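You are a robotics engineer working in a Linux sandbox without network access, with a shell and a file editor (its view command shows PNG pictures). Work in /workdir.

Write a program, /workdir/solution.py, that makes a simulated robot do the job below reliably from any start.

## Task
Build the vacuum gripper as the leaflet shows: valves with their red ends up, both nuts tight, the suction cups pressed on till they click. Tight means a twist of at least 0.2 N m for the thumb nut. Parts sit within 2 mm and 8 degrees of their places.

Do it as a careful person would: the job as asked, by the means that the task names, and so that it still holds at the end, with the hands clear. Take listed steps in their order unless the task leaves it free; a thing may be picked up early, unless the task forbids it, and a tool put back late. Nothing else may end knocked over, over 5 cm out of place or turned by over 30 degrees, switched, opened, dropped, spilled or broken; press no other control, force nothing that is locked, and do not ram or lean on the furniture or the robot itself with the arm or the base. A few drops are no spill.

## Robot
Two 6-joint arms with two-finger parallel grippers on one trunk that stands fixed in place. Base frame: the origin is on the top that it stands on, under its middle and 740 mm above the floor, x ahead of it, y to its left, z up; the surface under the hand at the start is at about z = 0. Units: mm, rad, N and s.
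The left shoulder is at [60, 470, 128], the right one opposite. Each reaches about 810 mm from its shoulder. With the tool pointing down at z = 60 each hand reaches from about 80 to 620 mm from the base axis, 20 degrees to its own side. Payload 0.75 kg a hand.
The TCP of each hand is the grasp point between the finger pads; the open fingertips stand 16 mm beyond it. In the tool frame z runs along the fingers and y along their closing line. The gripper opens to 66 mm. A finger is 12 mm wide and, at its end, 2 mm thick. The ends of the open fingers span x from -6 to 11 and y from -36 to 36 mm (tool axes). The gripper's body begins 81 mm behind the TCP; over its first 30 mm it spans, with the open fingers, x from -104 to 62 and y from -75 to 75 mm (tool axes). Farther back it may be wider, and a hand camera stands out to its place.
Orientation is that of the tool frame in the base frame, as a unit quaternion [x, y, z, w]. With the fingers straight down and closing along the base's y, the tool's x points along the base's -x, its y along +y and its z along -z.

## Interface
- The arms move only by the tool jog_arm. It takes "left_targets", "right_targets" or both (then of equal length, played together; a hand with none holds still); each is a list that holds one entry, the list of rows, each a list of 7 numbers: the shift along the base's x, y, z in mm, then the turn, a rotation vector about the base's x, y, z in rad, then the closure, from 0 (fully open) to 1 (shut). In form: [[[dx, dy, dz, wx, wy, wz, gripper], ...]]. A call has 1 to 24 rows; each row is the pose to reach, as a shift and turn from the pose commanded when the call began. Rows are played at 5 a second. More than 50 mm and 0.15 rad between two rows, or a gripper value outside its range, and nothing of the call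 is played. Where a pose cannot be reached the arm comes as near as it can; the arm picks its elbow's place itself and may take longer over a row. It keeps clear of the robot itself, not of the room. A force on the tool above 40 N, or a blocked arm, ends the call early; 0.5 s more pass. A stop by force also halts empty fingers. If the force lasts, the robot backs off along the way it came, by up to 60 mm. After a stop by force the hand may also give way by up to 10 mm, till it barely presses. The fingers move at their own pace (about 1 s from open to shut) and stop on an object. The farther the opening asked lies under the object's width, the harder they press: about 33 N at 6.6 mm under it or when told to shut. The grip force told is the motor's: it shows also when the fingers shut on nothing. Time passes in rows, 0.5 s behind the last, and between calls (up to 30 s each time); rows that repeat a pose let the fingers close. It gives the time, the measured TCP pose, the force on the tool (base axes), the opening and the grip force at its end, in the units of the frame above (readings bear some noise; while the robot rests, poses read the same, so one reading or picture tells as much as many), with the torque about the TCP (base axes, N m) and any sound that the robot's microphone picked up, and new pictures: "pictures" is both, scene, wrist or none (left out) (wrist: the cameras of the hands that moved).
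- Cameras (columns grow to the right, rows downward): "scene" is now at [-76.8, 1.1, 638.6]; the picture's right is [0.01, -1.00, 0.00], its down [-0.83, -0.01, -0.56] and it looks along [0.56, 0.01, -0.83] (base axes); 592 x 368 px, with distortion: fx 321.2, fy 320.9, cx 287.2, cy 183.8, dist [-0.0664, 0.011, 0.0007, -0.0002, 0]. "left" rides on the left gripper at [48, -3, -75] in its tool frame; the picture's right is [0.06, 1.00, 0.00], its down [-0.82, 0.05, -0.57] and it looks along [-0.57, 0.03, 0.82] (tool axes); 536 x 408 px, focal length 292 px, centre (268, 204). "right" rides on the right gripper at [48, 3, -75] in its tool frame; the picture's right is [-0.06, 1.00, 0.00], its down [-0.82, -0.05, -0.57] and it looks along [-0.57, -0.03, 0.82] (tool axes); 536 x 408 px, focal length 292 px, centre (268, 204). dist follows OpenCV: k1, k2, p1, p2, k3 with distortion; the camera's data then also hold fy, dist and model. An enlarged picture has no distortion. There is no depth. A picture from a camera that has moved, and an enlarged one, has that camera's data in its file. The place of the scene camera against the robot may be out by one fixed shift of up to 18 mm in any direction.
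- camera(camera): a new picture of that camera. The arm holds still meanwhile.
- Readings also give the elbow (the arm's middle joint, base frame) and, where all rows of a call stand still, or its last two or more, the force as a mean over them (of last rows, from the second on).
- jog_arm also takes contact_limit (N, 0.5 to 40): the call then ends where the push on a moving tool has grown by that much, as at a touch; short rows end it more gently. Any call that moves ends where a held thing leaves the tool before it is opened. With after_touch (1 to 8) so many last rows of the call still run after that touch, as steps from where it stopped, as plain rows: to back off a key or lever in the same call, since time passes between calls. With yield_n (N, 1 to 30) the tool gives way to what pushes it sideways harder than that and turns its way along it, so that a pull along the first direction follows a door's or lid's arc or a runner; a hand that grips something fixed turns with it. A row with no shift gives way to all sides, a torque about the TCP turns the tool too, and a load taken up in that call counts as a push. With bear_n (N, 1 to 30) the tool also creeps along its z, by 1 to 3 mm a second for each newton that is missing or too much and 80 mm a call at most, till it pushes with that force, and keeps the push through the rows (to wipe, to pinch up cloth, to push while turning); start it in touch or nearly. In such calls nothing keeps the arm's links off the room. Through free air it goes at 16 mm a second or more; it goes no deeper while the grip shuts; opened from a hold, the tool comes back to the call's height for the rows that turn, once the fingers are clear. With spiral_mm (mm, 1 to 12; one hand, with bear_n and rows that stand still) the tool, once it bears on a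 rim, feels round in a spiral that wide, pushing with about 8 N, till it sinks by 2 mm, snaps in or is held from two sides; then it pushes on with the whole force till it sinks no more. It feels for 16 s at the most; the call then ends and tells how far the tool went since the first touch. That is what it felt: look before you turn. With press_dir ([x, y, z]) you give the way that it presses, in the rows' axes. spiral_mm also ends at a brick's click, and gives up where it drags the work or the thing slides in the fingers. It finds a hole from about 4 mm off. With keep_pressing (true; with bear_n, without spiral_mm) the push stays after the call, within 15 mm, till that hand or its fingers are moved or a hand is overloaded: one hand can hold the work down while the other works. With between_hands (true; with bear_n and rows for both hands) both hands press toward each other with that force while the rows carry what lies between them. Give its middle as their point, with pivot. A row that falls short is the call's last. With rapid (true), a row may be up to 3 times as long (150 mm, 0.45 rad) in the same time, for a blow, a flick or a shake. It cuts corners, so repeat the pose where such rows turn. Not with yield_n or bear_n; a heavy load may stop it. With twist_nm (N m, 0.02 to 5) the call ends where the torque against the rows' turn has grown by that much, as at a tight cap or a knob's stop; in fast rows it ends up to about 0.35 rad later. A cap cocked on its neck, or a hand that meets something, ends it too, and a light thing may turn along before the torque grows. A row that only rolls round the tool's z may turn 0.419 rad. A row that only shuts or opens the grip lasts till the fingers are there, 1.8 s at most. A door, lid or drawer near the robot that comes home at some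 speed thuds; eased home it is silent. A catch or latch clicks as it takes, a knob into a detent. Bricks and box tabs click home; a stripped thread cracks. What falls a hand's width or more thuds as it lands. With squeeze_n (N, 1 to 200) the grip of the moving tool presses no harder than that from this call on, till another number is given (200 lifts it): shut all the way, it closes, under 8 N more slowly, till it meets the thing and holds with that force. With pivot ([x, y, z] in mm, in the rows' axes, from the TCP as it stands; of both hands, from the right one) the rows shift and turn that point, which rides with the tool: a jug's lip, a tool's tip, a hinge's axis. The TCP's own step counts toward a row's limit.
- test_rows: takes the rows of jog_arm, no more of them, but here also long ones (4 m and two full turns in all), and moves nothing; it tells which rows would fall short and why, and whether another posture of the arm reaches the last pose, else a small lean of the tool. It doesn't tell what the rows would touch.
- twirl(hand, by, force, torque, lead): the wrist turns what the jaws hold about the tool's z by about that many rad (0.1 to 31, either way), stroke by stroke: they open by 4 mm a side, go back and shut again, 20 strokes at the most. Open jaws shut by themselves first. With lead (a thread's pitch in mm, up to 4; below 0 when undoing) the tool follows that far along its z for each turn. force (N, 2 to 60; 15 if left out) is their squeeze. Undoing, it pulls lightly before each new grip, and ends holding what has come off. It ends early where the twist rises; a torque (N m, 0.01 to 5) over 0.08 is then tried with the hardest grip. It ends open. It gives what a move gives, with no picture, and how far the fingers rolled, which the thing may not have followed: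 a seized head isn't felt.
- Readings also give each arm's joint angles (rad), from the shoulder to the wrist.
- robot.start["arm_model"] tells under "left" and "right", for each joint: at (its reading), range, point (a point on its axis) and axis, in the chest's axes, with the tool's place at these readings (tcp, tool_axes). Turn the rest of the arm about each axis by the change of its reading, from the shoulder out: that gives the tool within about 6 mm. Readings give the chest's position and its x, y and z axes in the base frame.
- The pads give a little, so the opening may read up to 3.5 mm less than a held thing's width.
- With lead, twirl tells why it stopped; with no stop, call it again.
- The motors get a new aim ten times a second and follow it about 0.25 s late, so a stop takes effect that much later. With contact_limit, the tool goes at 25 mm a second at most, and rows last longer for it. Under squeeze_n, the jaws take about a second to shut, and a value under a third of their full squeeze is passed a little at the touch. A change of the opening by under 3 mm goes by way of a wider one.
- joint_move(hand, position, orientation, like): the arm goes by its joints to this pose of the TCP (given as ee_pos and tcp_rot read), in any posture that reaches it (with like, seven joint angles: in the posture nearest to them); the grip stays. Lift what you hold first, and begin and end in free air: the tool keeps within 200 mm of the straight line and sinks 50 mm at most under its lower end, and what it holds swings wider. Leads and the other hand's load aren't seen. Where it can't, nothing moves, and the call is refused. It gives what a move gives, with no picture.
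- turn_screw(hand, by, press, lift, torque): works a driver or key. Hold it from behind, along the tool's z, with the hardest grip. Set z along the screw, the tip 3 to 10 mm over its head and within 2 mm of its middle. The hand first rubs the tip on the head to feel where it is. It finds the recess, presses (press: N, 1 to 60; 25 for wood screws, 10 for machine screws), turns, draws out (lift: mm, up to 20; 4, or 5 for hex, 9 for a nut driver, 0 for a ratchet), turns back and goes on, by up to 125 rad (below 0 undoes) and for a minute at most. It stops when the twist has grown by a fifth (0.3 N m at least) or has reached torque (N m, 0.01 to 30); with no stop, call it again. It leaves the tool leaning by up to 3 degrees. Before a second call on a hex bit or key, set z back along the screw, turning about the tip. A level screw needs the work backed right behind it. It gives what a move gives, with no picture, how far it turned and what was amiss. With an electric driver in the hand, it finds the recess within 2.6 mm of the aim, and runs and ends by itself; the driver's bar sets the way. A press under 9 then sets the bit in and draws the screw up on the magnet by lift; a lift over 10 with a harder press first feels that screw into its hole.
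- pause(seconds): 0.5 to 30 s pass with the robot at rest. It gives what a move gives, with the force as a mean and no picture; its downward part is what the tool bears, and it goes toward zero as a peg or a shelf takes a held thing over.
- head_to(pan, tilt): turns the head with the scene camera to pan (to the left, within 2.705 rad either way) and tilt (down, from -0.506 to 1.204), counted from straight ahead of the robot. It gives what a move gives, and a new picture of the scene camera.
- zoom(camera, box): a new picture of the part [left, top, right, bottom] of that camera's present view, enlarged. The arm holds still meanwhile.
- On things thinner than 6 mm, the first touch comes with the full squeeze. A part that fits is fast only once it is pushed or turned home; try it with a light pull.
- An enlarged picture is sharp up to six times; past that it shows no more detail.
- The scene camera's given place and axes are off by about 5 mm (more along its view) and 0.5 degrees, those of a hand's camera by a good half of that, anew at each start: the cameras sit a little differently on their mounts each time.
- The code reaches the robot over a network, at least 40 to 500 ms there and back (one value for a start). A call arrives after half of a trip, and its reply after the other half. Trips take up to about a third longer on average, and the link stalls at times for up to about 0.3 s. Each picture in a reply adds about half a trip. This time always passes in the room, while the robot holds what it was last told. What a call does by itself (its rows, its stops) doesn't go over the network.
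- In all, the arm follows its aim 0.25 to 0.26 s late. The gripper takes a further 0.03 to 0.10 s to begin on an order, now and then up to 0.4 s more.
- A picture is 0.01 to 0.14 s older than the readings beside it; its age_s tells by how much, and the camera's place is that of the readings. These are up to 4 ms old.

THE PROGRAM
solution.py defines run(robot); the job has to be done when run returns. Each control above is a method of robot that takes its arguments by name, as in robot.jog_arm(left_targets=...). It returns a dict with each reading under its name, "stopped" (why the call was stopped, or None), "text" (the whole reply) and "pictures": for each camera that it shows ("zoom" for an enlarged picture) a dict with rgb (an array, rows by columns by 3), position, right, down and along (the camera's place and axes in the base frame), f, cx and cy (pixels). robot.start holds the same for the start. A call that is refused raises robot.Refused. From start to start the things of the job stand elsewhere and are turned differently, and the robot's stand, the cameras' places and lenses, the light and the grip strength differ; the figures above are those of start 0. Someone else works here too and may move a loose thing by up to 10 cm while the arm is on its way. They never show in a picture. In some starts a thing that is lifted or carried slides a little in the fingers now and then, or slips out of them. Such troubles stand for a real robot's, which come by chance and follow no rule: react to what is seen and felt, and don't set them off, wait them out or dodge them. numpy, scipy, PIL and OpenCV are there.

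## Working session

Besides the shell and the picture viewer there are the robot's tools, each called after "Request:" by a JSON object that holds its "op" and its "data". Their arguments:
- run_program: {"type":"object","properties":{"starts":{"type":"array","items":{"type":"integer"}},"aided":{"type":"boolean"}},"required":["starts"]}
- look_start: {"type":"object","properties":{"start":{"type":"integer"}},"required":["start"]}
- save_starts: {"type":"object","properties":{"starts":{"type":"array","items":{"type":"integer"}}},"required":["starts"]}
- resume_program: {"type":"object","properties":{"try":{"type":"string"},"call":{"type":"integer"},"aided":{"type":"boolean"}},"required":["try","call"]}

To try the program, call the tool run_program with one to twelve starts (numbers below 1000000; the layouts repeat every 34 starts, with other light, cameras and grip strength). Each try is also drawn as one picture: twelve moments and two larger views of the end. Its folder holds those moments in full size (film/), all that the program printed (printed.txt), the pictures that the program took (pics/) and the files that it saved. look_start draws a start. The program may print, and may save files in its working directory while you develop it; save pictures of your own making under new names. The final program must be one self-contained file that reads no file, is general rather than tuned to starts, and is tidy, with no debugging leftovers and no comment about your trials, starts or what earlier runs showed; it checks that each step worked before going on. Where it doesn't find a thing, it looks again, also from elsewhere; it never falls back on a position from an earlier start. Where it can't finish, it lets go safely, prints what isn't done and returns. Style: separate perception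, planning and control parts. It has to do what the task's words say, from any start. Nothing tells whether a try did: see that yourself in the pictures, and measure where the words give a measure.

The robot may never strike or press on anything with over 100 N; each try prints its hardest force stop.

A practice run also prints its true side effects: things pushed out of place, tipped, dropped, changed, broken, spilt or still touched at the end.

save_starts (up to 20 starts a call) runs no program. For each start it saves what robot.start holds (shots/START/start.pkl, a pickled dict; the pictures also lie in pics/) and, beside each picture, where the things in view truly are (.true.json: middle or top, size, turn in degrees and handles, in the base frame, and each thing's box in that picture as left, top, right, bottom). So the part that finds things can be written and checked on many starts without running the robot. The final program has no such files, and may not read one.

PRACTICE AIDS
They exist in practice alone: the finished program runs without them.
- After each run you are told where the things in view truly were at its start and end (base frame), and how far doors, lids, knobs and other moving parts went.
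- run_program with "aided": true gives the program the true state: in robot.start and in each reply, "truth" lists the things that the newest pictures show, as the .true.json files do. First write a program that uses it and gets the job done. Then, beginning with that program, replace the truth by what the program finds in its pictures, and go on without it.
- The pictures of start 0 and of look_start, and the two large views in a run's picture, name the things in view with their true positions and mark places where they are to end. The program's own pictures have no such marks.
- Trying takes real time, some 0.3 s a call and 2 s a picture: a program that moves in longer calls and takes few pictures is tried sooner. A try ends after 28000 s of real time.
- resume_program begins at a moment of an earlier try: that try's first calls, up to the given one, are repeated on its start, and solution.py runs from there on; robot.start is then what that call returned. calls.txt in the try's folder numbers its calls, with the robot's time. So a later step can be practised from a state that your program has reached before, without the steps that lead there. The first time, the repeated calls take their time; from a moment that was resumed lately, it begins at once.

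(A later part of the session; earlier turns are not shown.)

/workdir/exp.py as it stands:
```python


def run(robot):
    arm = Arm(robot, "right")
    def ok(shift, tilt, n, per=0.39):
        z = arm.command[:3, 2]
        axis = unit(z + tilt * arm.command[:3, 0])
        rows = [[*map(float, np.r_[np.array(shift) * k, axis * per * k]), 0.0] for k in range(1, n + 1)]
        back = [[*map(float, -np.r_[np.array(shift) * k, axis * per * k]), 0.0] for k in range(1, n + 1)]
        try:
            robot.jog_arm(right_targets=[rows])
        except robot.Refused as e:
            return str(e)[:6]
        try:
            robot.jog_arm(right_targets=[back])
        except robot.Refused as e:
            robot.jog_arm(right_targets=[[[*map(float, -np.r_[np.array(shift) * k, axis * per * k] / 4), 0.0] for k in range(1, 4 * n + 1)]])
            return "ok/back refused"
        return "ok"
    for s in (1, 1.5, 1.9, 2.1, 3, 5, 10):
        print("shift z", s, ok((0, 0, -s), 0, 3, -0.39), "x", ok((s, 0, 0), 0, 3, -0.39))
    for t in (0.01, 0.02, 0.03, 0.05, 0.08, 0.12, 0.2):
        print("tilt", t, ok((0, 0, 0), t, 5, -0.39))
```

View /workdir/v/a.png

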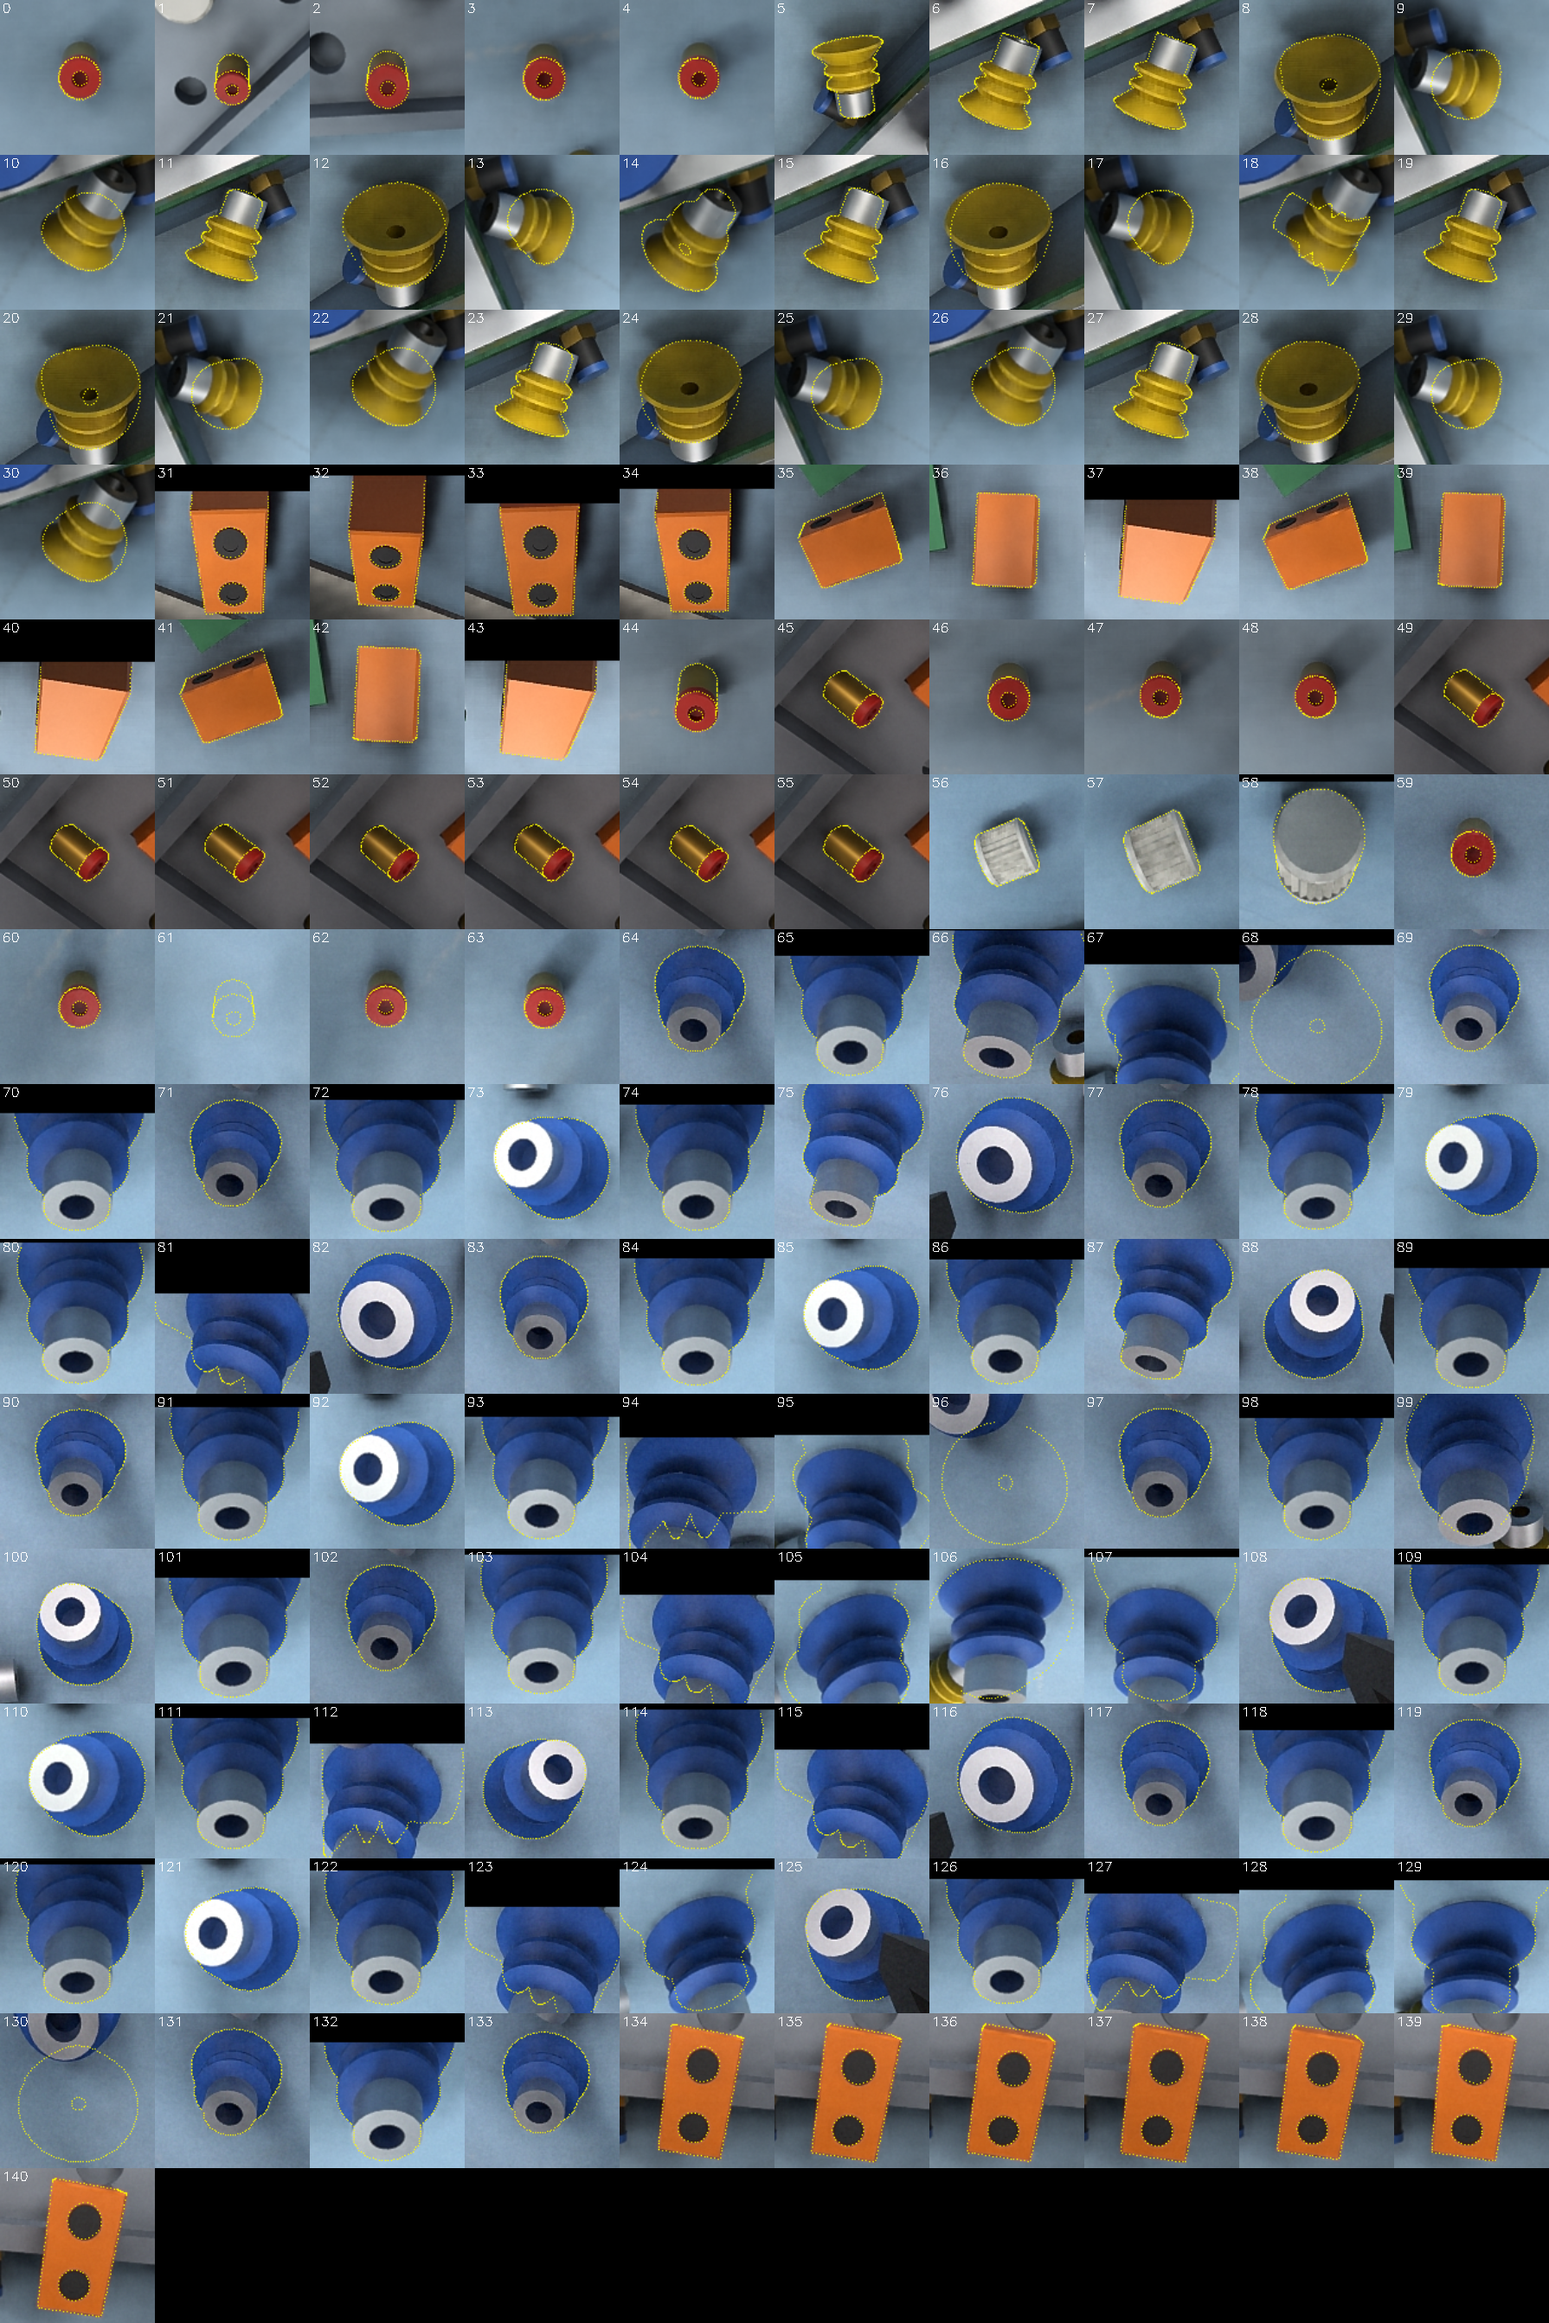

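```bash
cd /workdir && wc -l src/* && cat build.sh
```

```text
   234 src/a_geometry.py
   108 src/b1_robot.py
   167 src/b2_parts.py
   141 src/b3_layout.py
   195 src/c1_vision.py
   523 src/c2_finding.py
    88 src/c3_calibration.py
   365 src/d_planning.py
   397 src/e_control.py
   337 src/f_job.py
  2555 total
#!/bin/bash
# dev build: src + harness + lib + exp.py
cd /workdir; cat src/*.py tools/harness.py ${1:-exp.py} > solution.py; python -m py_compile solution.py
```

```bash
cd /workdir && cat src/a_geometry.py src/b1_robot.py src/b2_parts.py
```

```text
"""Builds the vacuum gripper of the leaflet with two arms.

The file has four parts: geometry and part models, perception, planning and control.
Lengths are in mm and angles in rad; a pose is a 4 x 4 matrix.
"""
import copy
import itertools
from dataclasses import dataclass
from functools import cached_property, partial

import cv2
import numpy as np
from scipy.optimize import least_squares, linear_sum_assignment
from scipy.spatial import ConvexHull
from scipy.spatial.transform import Rotation

cv2.setNumThreads(1)

# ======================================================================================
# Geometry
# ======================================================================================

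UP = np.array([0.0, 0.0, 1.0])


def pose_of(position=(0, 0, 0), turn=(0, 0, 0)):
    """Pose from a position and either a rotation vector or a rotation matrix."""
    turn = np.asarray(turn, float)
    pose = np.eye(4)
    pose[:3, :3] = turn if turn.ndim == 2 else cv2.Rodrigues(turn)[0]
    pose[:3, 3] = position
    return pose


def about_z(angle):
    c, s = np.cos(angle), np.sin(angle)
    return np.array([[c, -s, 0], [s, c, 0], [0, 0, 1]])


def about_y(angle):
    c, s = np.cos(angle), np.sin(angle)
    return np.array([[c, 0, s], [0, 1, 0], [-s, 0, c]])


def upright(x, y, z=0.0, yaw=0.0):
    return pose_of((x, y, z), (0, 0, yaw))


def inverse(pose):
    return pose_of(-pose[:3, 3] @ pose[:3, :3], pose[:3, :3].T)


def carry(pose, points):
    return np.asarray(points, float) @ pose[:3, :3].T + pose[:3, 3]


def shifted(pose, shift):
    return pose_of(shift) @ pose


def turn_about(point, turn):
    return pose_of(point, turn) @ pose_of(-np.asarray(point, float))


def turn_vector(matrix):
    return Rotation.from_matrix(matrix[:3, :3]).as_rotvec()


def difference(pose, origin):
    """Shift and turn, in the common frame, that lead from origin to pose."""
    return np.r_[pose[:3, 3] - origin[:3, 3], turn_vector(pose[:3, :3] @ origin[:3, :3].T)]


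def motion_map(pose):
    """Takes a small shift and turn of a body, in its own frame, into the frame of its pose."""
    turn, lever = pose[:3, :3], np.cross(np.eye(3), pose[:3, 3])
    return np.block([[turn, lever @ turn], [np.zeros((3, 3)), turn]])


def yaw_of(pose):
    return float(np.arctan2(pose[1, 0], pose[0, 0]))


def lean_of(pose):
    return float(np.arccos(np.clip(pose[2, 2], -1, 1)))


def levelled(pose, z=0.0):
    return upright(pose[0, 3], pose[1, 3], z, yaw_of(pose))


def between(start, end, share):
    change = share * difference(end, start)
    return pose_of(start[:3, 3] + change[:3], pose_of(turn=change[3:])[:3, :3] @ start[:3, :3])


def wrap(angle, period=2 * np.pi):
    return (angle + period / 2) % period - period / 2


def unit(vectors):
    return vectors / np.maximum(np.linalg.norm(vectors, axis=-1, keepdims=True), 1e-9)


def length(vector):
    return float(np.linalg.norm(vector))


def ring(x, y, z, radius, count=32):
    angle = np.arange(count) * 2 * np.pi / count
    return np.c_[x + radius * np.cos(angle), y + radius * np.sin(angle), np.full(count, z)]


def rectangle(x, y, z, width, depth):
    corners = ((-1, -1), (1, -1), (1, 1), (-1, 1))
    return np.array([(x + i * width / 2, y + j * depth / 2, z) for i, j in corners])


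def block(x, y, width, depth, low, high):
    return np.r_[rectangle(x, y, low, width, depth), rectangle(x, y, high, width, depth)]


def turned(profile, x=0.0, y=0.0, count=32):
    """Corners of a convex body of revolution with the given (radius, height) profile."""
    return np.concatenate([ring(x, y, z, radius, count) for radius, z in profile])


def ahead_of(corners, z):
    """Corners of the piece of a convex body that lies beyond z."""
    front, back = corners[corners[:, 2] > z], corners[corners[:, 2] <= z, None]
    cuts = back + (front - back) * (z - back[..., 2:]) / (front - back)[..., 2:]
    return np.r_[front, cuts.reshape(-1, 3)]


def along_loop(corners, spacing):
    """Evenly spaced points on a closed polygon, and the polygon's direction at each."""
    sides = np.roll(corners, -1, axis=0) - corners
    ends = np.cumsum(np.linalg.norm(sides, axis=1))
    count = max(12, int(ends[-1] / spacing))
    way = (np.arange(count) + 0.5) * ends[-1] / count
    side = np.searchsorted(ends, way)
    direction = unit(sides[side])
    return corners[side] + sides[side] - direction * (ends[side] - way)[:, None], direction


def surface_points(corners, spacing):
    """Points on the edges and across the faces of a convex body."""
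    points = []
    for triangle in ConvexHull(corners).simplices:
        for start, end in itertools.combinations(corners[triangle], 2):
            points.append(np.linspace(start, end, int(length(end - start) / spacing) + 2))
    points = np.concatenate(points)
    return points[np.unique(np.round(points / spacing * 2), axis=0, return_index=True)[1]]


class Solid:
    """A convex body, given by its corners."""

    def __init__(self, corners):
        self.corners = np.asarray(corners, float)
        self.middle = self.corners.mean(axis=0)
        self.radius = np.linalg.norm(self.corners - self.middle, axis=1).max()

    @cached_property
    def planes(self):
        return np.unique(ConvexHull(self.corners).equations.round(4), axis=0)

    def distance(self, points):
        """Signed distance of the points from the body; a little short beside its edges."""
        return (points @ self.planes[:, :3].T + self.planes[:, 3]).max(axis=1)

    def hides(self, points, eye, margin):
        """Which points the body, grown by the margin, hides from the eye."""
        sight = unit(points - eye)
        hidden = np.linalg.norm(np.cross(sight, self.middle - eye), axis=1) < self.radius + 1
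        start = points[hidden] @ self.planes[:, :3].T + self.planes[:, 3] - margin
        rate = (eye - points[hidden]) @ self.planes[:, :3].T
        crossing = -start / np.where(abs(rate) < 1e-9, 1e-9, rate)
        enter = np.where(rate < -1e-9, crossing, 0).max(axis=1)
        leave = np.where(rate < -1e-9, 1, crossing).min(axis=1)
        hidden[hidden] = np.maximum(enter, 0) < np.minimum(leave, 1)
        return hidden


class Shape:
    """A body as a camera sees it.

    Its contour is the joint outline of the convex `solids` and the closed edges in `loops`.
    The convex `bulk` gives no contour, but hides what lies behind it. `holes` are the edges
    of dark holes that show from above.
    """

    def __init__(self, solids=(), loops=(), bulk=(), holes=(), spacing=1.0):
        self.outlined = [Solid(corners) for corners in solids]
        self.solids = self.outlined + [Solid(corners) for corners in bulk]
        self.spacing = spacing
        self.edges = [along_loop(loop, spacing) for loop in loops]
        self.holes = [along_loop(loop, spacing) for loop in holes]
        self.corners = np.concatenate([solid.corners for solid in self.solids])

    @cached_property
    def skin(self):
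        """Points on the convex hull of the whole."""
        return surface_points(self.corners, 8.0 if np.ptp(self.corners) < 100 else 14.0)

    def among(self, bodies):
        """The same shape, partly hidden by convex bodies with the given corners."""
        shape = copy.copy(self)
        shape.solids = self.solids + [Solid(corners) for corners in bodies]
        return shape

    def contour(self, view):
        """Points and directions of the contour, if the body has the pose `view` in the
        camera's frame. An outline runs clockwise in the picture."""
        eye = inverse(view)[:3, 3]
        pieces = self.edges + [self._outline(solid, view, eye) for solid in self.outlined]
        points, tangents = (np.concatenate(column) for column in zip(*pieces))
        seen = carry(view, points)[:, 2] > 10
        for solid in self.solids:
            seen &= ~solid.hides(points, eye, -0.3)
        pieces = [(points[seen], tangents[seen])]
        pieces += [hole for hole in self.holes if unit(eye - hole[0][0])[2] > 0.5]
        return tuple(np.concatenate(column) for column in zip(*pieces))

    def _outline(self, solid, view, eye):
        local = carry(view, solid.corners)
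        flat = (1000 * local[:, :2] / np.maximum(local[:, 2:], 1)).astype(np.float32)
        hull = cv2.convexHull(flat, returnPoints=False)[:, 0]
        points, tangents = along_loop(solid.corners[hull], self.spacing)
        free = np.ones(len(points), bool)
        for other in self.outlined:
            if other is not solid and length(other.middle - solid.middle) < 25:
                free &= ~other.hides(2 * points - eye, eye, 0.1)
        return points[free], tangents[free]


# ======================================================================================
# Models of the robot and of the parts
# ======================================================================================

JOINTS = [0, 1, 3, 4, 5, 6]


class Kinematics:
    """An arm of waist, shoulder, elbow and a three-axis wrist, as its motors read it.
    With all joints at zero it points straight up; the rolls count anticlockwise."""

    def __init__(self, model, tcp):
        points = np.array(model["point"], float)[JOINTS] + tcp - model["tcp"]
        axes = np.array(model["axis"], float)[JOINTS]
        self.shoulder, elbow, wrist = points[1], points[2], points[4]
        self.upper, self.fore = length(elbow - self.shoulder), length(wrist - elbow)
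        self.hand = length(tcp - wrist)
        self.signs = np.sign([axes[0, 2], 1, 1, axes[3] @ (wrist - elbow), 1,
                              axes[5] @ (tcp - wrist)])
        self.limits = np.sort(np.array(model["range"])[JOINTS] * self.signs[:, None])
        joints = self.from_reading(model["at"])
        upper = about_z(-joints[0]) @ (elbow - self.shoulder)
        self.bend = np.arctan2(upper[0], upper[2]) - joints[1]

    def from_reading(self, reading):
        return np.array(reading, float)[JOINTS] * self.signs

    def links(self, joints):
        """The tool's pose, and each joint's axis and a point on it."""
        waist = about_z(joints[0])
        elbow = self.shoulder + self.upper * waist @ about_y(joints[1] + self.bend)[:, 2]
        forearm = waist @ about_y(joints[1] + joints[2]) @ about_z(joints[3])
        wrist = elbow + self.fore * forearm[:, 2]
        hand = forearm @ about_y(joints[4]) @ about_z(joints[5])
        axes = np.array([UP, waist[:, 1], waist[:, 1], forearm[:, 2], forearm[:, 1], hand[:, 2]])
        points = np.array([self.shoulder, self.shoulder, elbow, wrist, wrist, wrist])
        return pose_of(wrist + self.hand * hand[:, 2], hand), axes, points

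    def forward(self, joints):
        return self.links(joints)[0]

    def jacobian(self, joints):
        pose, axes, points = self.links(joints)
        return np.r_[np.cross(axes, pose[:3, 3] - points).T, axes.T]

    def weight_torques(self, joints):
        """What the arm's own weight puts on each joint, in N m."""
        pose, axes, points = self.links(joints)
        masses = ((0.4 * points[1] + 0.6 * points[2], 0.8, 2),
                  (0.5 * points[2] + 0.5 * points[4], 0.7, 4),
                  (0.5 * points[4] + 0.5 * pose[:3, 3] - 8 * pose[:3, 0], 0.9, 6))
        levers = sum(mass * (place - points) * (np.arange(6) < borne_by)[:, None]
                     for place, mass, borne_by in masses)
        return 9.81e-3 * (axes[:, 1] * levers[:, 0] - axes[:, 0] * levers[:, 1])

    def solve(self, pose):
        """The joints for a pose, with the elbow up and the wrist bent down; None if too far."""
        reach = pose[:3, 3] - self.hand * pose[:3, 2] - self.shoulder
        cosine = (reach @ reach - self.upper ** 2 - self.fore ** 2) / (2 * self.upper * self.fore)
        if abs(cosine) > 1:
            return None
        fold = np.arccos(cosine)
        waist = np.arctan2(reach[1], reach[0])
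        rise = np.arctan2(np.hypot(*reach[:2]), reach[2]) - np.arctan2(
            self.fore * np.sin(fold), self.upper + self.fore * cosine)
        rest = (about_z(waist) @ about_y(rise + fold)).T @ pose[:3, :3]
        return np.array([waist, rise - self.bend, fold + self.bend,
                         np.arctan2(rest[1, 2], rest[0, 2]), np.arccos(np.clip(rest[2, 2], -1, 1)),
                         np.arctan2(rest[2, 1], -rest[2, 0])])


FINGERTIP = 16.0
PAD_MIDDLE = 2.5        # along the tool's x
FULL_OPENING = 66.0


def finger_corners(side, opening, sections):
    """Corners of a finger from (z, x from, x to, inner y, outer y) sections, in tool axes."""
    return np.array([(x, side * (opening / 2 + y), z) for z, *span in sections
                     for x in span[:2] for y in span[2:]])


def finger_ends(opening):
    sections = ((FINGERTIP, -1.7, 8.3, 0, 1.8), (-30, -18.7, 15.3, 4.8, 27.2))
    return [finger_corners(side, opening, sections) for side in (-1, 1)]


def whole_fingers(opening):
    ends = (FINGERTIP, -1.7, 8.3, 0, 1.8), (-30, -18.7, 15.3, 0, 27.2)
    roots = ends[1], (-45, -25, 22, 0, 50), (-81, -38, 23, 0, 50)
    return [finger_corners(side, opening, sections) for side in (-1, 1) for sections in (ends, roots)]


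HAND_BODY = (block(-5, 0, 66, 150, -111, -81), block(-66, 0, 76, 50, -111, -81),
             block(-95, 0, 90, 50, -180, -100), block(0, 0, 90, 90, -200, -111),
             block(45, 0, 34, 34, -111, -72))


def trunk_shape(shoulders):
    """The post that bears the head, and the feet of the arms."""
    bulk = [turned([(49, 0), (49, 45)], count=12), turned([(42, 45), (31, 105)], count=12),
            np.r_[ring(0, 0, 105, 19, 12), ring(-105, 0, 500, 19, 12)]]
    for x, y, _ in shoulders:
        bulk += [turned([(105, 0), (105, 20)], x, y, 8), turned([(70, 0), (70, 170)], x, y, 12),
                 block(x - 130, y, 150, 130, 0, 80)]
    return Shape(bulk=bulk)


# A part's frame has its origin in the middle of its underside. The housing's x points from the
# filter's pocket to the ejector's, and its y to the air fitting.
LENGTH, WIDTH = 240.0, 120.0
RIM_LEVEL, FLOOR_LEVEL, POCKET_LEVEL, STUD_LEVEL = 30.0, 16.0, 6.0, 47.0
GASKET_THICKNESS, PLATE_THICKNESS, STAND_HEIGHT = 3.0, 6.0, 14.0
CORNER_PORTS = [(x, y) for x in (-68, 68) for y in (-32, 32)]
MIDDLE_PORTS = [(0, -32), (0, 32)]
PORTS = CORNER_PORTS + MIDDLE_PORTS
STUDS = [(-105, 0), (105, 0)]
FILTER_POCKET, EJECTOR_POCKET = (-38, 0), (38, 0)
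AIR_FITTING = block(38, 70, 16, 20, 6, 24)


def housing_shape():
    loops = [rectangle(0, 0, z, LENGTH, WIDTH) for z in (0, RIM_LEVEL)]
    loops += [rectangle(0, 0, z, 182.2, 104.2) for z in (FLOOR_LEVEL, RIM_LEVEL)]
    loops += [ring(*port, FLOOR_LEVEL, 8.0) for port in PORTS]
    loops += [ring(*FILTER_POCKET, FLOOR_LEVEL, 13.05),
              rectangle(*EJECTOR_POCKET, FLOOR_LEVEL, 19.3, 33.2)]
    bulk = [block(0, 0, LENGTH, WIDTH, 0, FLOOR_LEVEL), AIR_FITTING]
    bulk += [block(x, 0, 28.9, WIDTH, 0, RIM_LEVEL) for x in (-105.55, 105.55)]
    bulk += [block(0, y, LENGTH, 7.9, 0, RIM_LEVEL) for y in (-56.05, 56.05)]
    bulk += [turned([(4, RIM_LEVEL), (4, STUD_LEVEL)], *stud, 12) for stud in STUDS]
    return Shape(loops=loops, bulk=bulk, spacing=3.0)


def gasket_shape():
    top = GASKET_THICKNESS
    loops = [rectangle(0, 0, top, LENGTH, WIDTH)] + [ring(*port, top, 9.0) for port in PORTS]
    loops += [ring(*stud, top, 4.75) for stud in STUDS]
    loops += [rectangle(x, 0, top, 46, 36) for x in (-33, 33)]
    bulk = [block(0, y, LENGTH, 42, 0, top) for y in (-39, 39)]
    bulk += [block(x, 0, width, 36, 0, top) for x, width in ((-88, 64), (0, 20), (88, 64))]
    return Shape(loops=loops, bulk=bulk, spacing=3.0)


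def plate_shape():
    top = PLATE_THICKNESS
    solids = [np.r_[block(0, 0, 20.5, 16.5, top, top + 18),
                    block(0, 0, 22, 16.5, top + 0.7, top + 17.3),
                    block(0, 0, 20.5, 18, top + 0.7, top + 17.3)]]
    for ports, base, radius in ((CORNER_PORTS, 9.5, 5.1), (MIDDLE_PORTS, 8.0, 3.5)):
        hexagon = turned([(base, top), (base, top + 3)], count=6)[:, [1, 0, 2]]
        nipple = [(radius, top + 3), (radius, top + 10.4), (radius - 1.8, top + 12.2)]
        for x, y in ports:
            solids += [hexagon + (x, y, 0), turned(nipple, x, y, 12)]
    loops = [rectangle(0, 0, top, LENGTH, WIDTH)] + [ring(*stud, top, 4.8) for stud in STUDS]
    return Shape(solids, loops, [block(0, 0, LENGTH, WIDTH, 0, top)], spacing=3.0)


def stand_shape():
    """The board with two rails on which the gasket and the plate are laid out."""
    bulk = [block(0, 0, 200, 100, 0, 3)] + [block(x, 0, 10, 100, 3, STAND_HEIGHT) for x in (-88, 88)]
    return Shape(loops=[corners[4:] for corners in bulk], bulk=bulk, spacing=3.0)


def cup_shape(lip, bellows, collar, height, folds, hollow):
    solids = [turned([(collar, height - 10), (lip, height - 1), (lip - 1, height)])]
    solids += [turned([(bellows - 3, z - 2.5), (bellows, z - 0.5), (bellows, z + 0.5),
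                       (bellows - 3, z + 2.5)]) for z in folds]
    solids += [turned([(collar, 0), (collar, height - 10)], count=16)]
    return Shape(solids, holes=[ring(0, 0, height - hollow, 2.45)])


def ejector_shape():
    body = np.r_[rectangle(0, 0, 0, 15.4, 29.4), block(0, 0, 18, 32, 1.3, 22)]
    return Shape([body], holes=[ring(0, y, 22, 4.2) for y in (-8.3, 8.3)])


def valve_shape():
    body = turned([(6, 0), (7.5, 1.4), (7.5, 21.6), (7.1, 22)])
    return Shape([body], [ring(0, 0, 18.5, 7.5)[::-1]], holes=[ring(0, 0, 22, 2.55)])


def discs(radius, low, high, ys=(0,)):
    return Shape([turned([(radius, low), (radius, high)], 0, y, 16) for y in ys])


@dataclass
class Marker:
    """An end of a part that has a colour of its own, and the body that hides it from behind."""
    colour: str
    shape: Shape
    body: Shape

    def is_behind(self, eye):
        marker, body = (abs(eye[2] - shape.corners[:, 2].mean()) for shape in (self.shape, self.body))
        return body < marker


@dataclass(eq=False)
class Kind:
    """A kind of part, how it looks and how it is held."""
    name: str
    shape: Shape
    height: float
    colour: str = None
    marker: Marker = None
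    tint: tuple = None          # weights of red, green and blue that set it off from the bench
    grain: float = 0.4          # how far its edges stray from the model, in pixels
    widths: tuple = ()          # between the fingers, closing along its x and along its y
    grip_depth: float = 10.0    # how far the fingertips reach below its top
    squeeze: float = 200.0      # N
    lying: float = np.pi / 2    # how far it leans when it lies on its side
    waist: float = None         # the height at which it is taken when it lies
    collar: float = None        # the width of its foot, if that is narrower
    is_round: bool = True
    is_reversible: bool = False     # the same either way up
    has_thin_rim: bool = False  # held by it, it can tip toward a finger

    @property
    def rests(self):
        """How far it can lean when it is left to itself."""
        return (0, self.lying, np.pi)[:3 - self.is_reversible]


WARM, COLD, DARK = (0.5, 0, -0.5), (-0.5, 0, 0.5), (-0.33, -0.33, -0.33)
HOUSING = Kind("housing", housing_shape(), RIM_LEVEL, is_round=False)
STAND = Kind("stand", stand_shape(), STAND_HEIGHT, "wood", is_round=False)
GASKET = Kind("gasket", gasket_shape(), GASKET_THICKNESS, "green", widths=(20,), grip_depth=9,
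              squeeze=15, is_round=False, has_thin_rim=True)
PLATE = Kind("cup plate", plate_shape(), 24, "yellow", widths=(22, 18), grip_depth=14,
             is_round=False)
EJECTOR = Kind("ejector", ejector_shape(), 22, "orange",
               Marker("dark", discs(4.2, 21.5, 22, (-8.3, 8.3)), ejector_shape()),
               WARM, widths=(18, 32), waist=13, is_round=False)
FILTER = Kind("filter", Shape([turned([(10.9, 0), (12.4, 1.5), (12.4, 20.5), (10.9, 22)])]), 22,
              "pale", tint=(1, 0, -0.8), widths=(24.8,), waist=11, is_reversible=True)
VALVE = Kind("valve", valve_shape(), 22, "reddish, brass, olive",
             Marker("red", discs(7.5, 18.5, 22), discs(7.5, 0, 18.5)), WARM, widths=(15,), waist=13)
NUT = Kind("thumb nut", Shape([turned([(12.5, 8), (13.5, 9), (13.5, 18.5), (12, 20)]),
                               turned([(8.5, 0), (8.5, 8)], count=16)]),
           20, "black", Marker("brass", discs(8.5, 0, 8), discs(13.5, 8, 20)), DARK, grain=1.5,
           widths=(27,), grip_depth=12, waist=14)
LARGE_CUP = Kind("large cup", cup_shape(20.9, 15.9, 10, 36, (15.5, 23.5), 7.5), 36, "blue",
                 tint=COLD, widths=(41.8,), grip_depth=6.5, lying=1.3, waist=35, collar=20,
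                 has_thin_rim=True)
SMALL_CUP = Kind("small cup", cup_shape(15.8, 12, 8, 32, (15, 21.6), 6), 32, "yellow",
                 tint=WARM, widths=(31.6,), grip_depth=6.5, lying=1.33, waist=31, collar=16,
                 has_thin_rim=True)
CUPS = (LARGE_CUP, SMALL_CUP)
SMALL_KINDS = (*CUPS, EJECTOR, NUT, FILTER, VALVE)      # the easiest to tell apart first


@dataclass(eq=False)
class Seat:
    """A part's place in the housing's frame. It first meets the assembly `entry` above that."""
    kind: Kind
    pose: np.ndarray
    entry: float


PLATE_LEVEL = RIM_LEVEL + GASKET_THICKNESS
PLATE_TOP = PLATE_LEVEL + PLATE_THICKNESS

# The seats in the order of the leaflet's steps.
SEATS = [Seat(kind, upright(x, y, z), entry) for kind, places, z, entry in (
    (EJECTOR, [EJECTOR_POCKET], POCKET_LEVEL, FLOOR_LEVEL - POCKET_LEVEL),
    (FILTER, [FILTER_POCKET], POCKET_LEVEL, FLOOR_LEVEL - POCKET_LEVEL),
    (VALVE, PORTS, POCKET_LEVEL, FLOOR_LEVEL - POCKET_LEVEL),
    (GASKET, [(0, 0)], RIM_LEVEL, STUD_LEVEL - RIM_LEVEL),
    (PLATE, [(0, 0)], PLATE_LEVEL, STUD_LEVEL - PLATE_LEVEL),
    (NUT, STUDS, PLATE_TOP, STUD_LEVEL - PLATE_TOP),
    (LARGE_CUP, CORNER_PORTS, PLATE_TOP + 3, 9.0),
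    (SMALL_CUP, MIDDLE_PORTS, PLATE_TOP + 3, 9.0)) for x, y in places]
```

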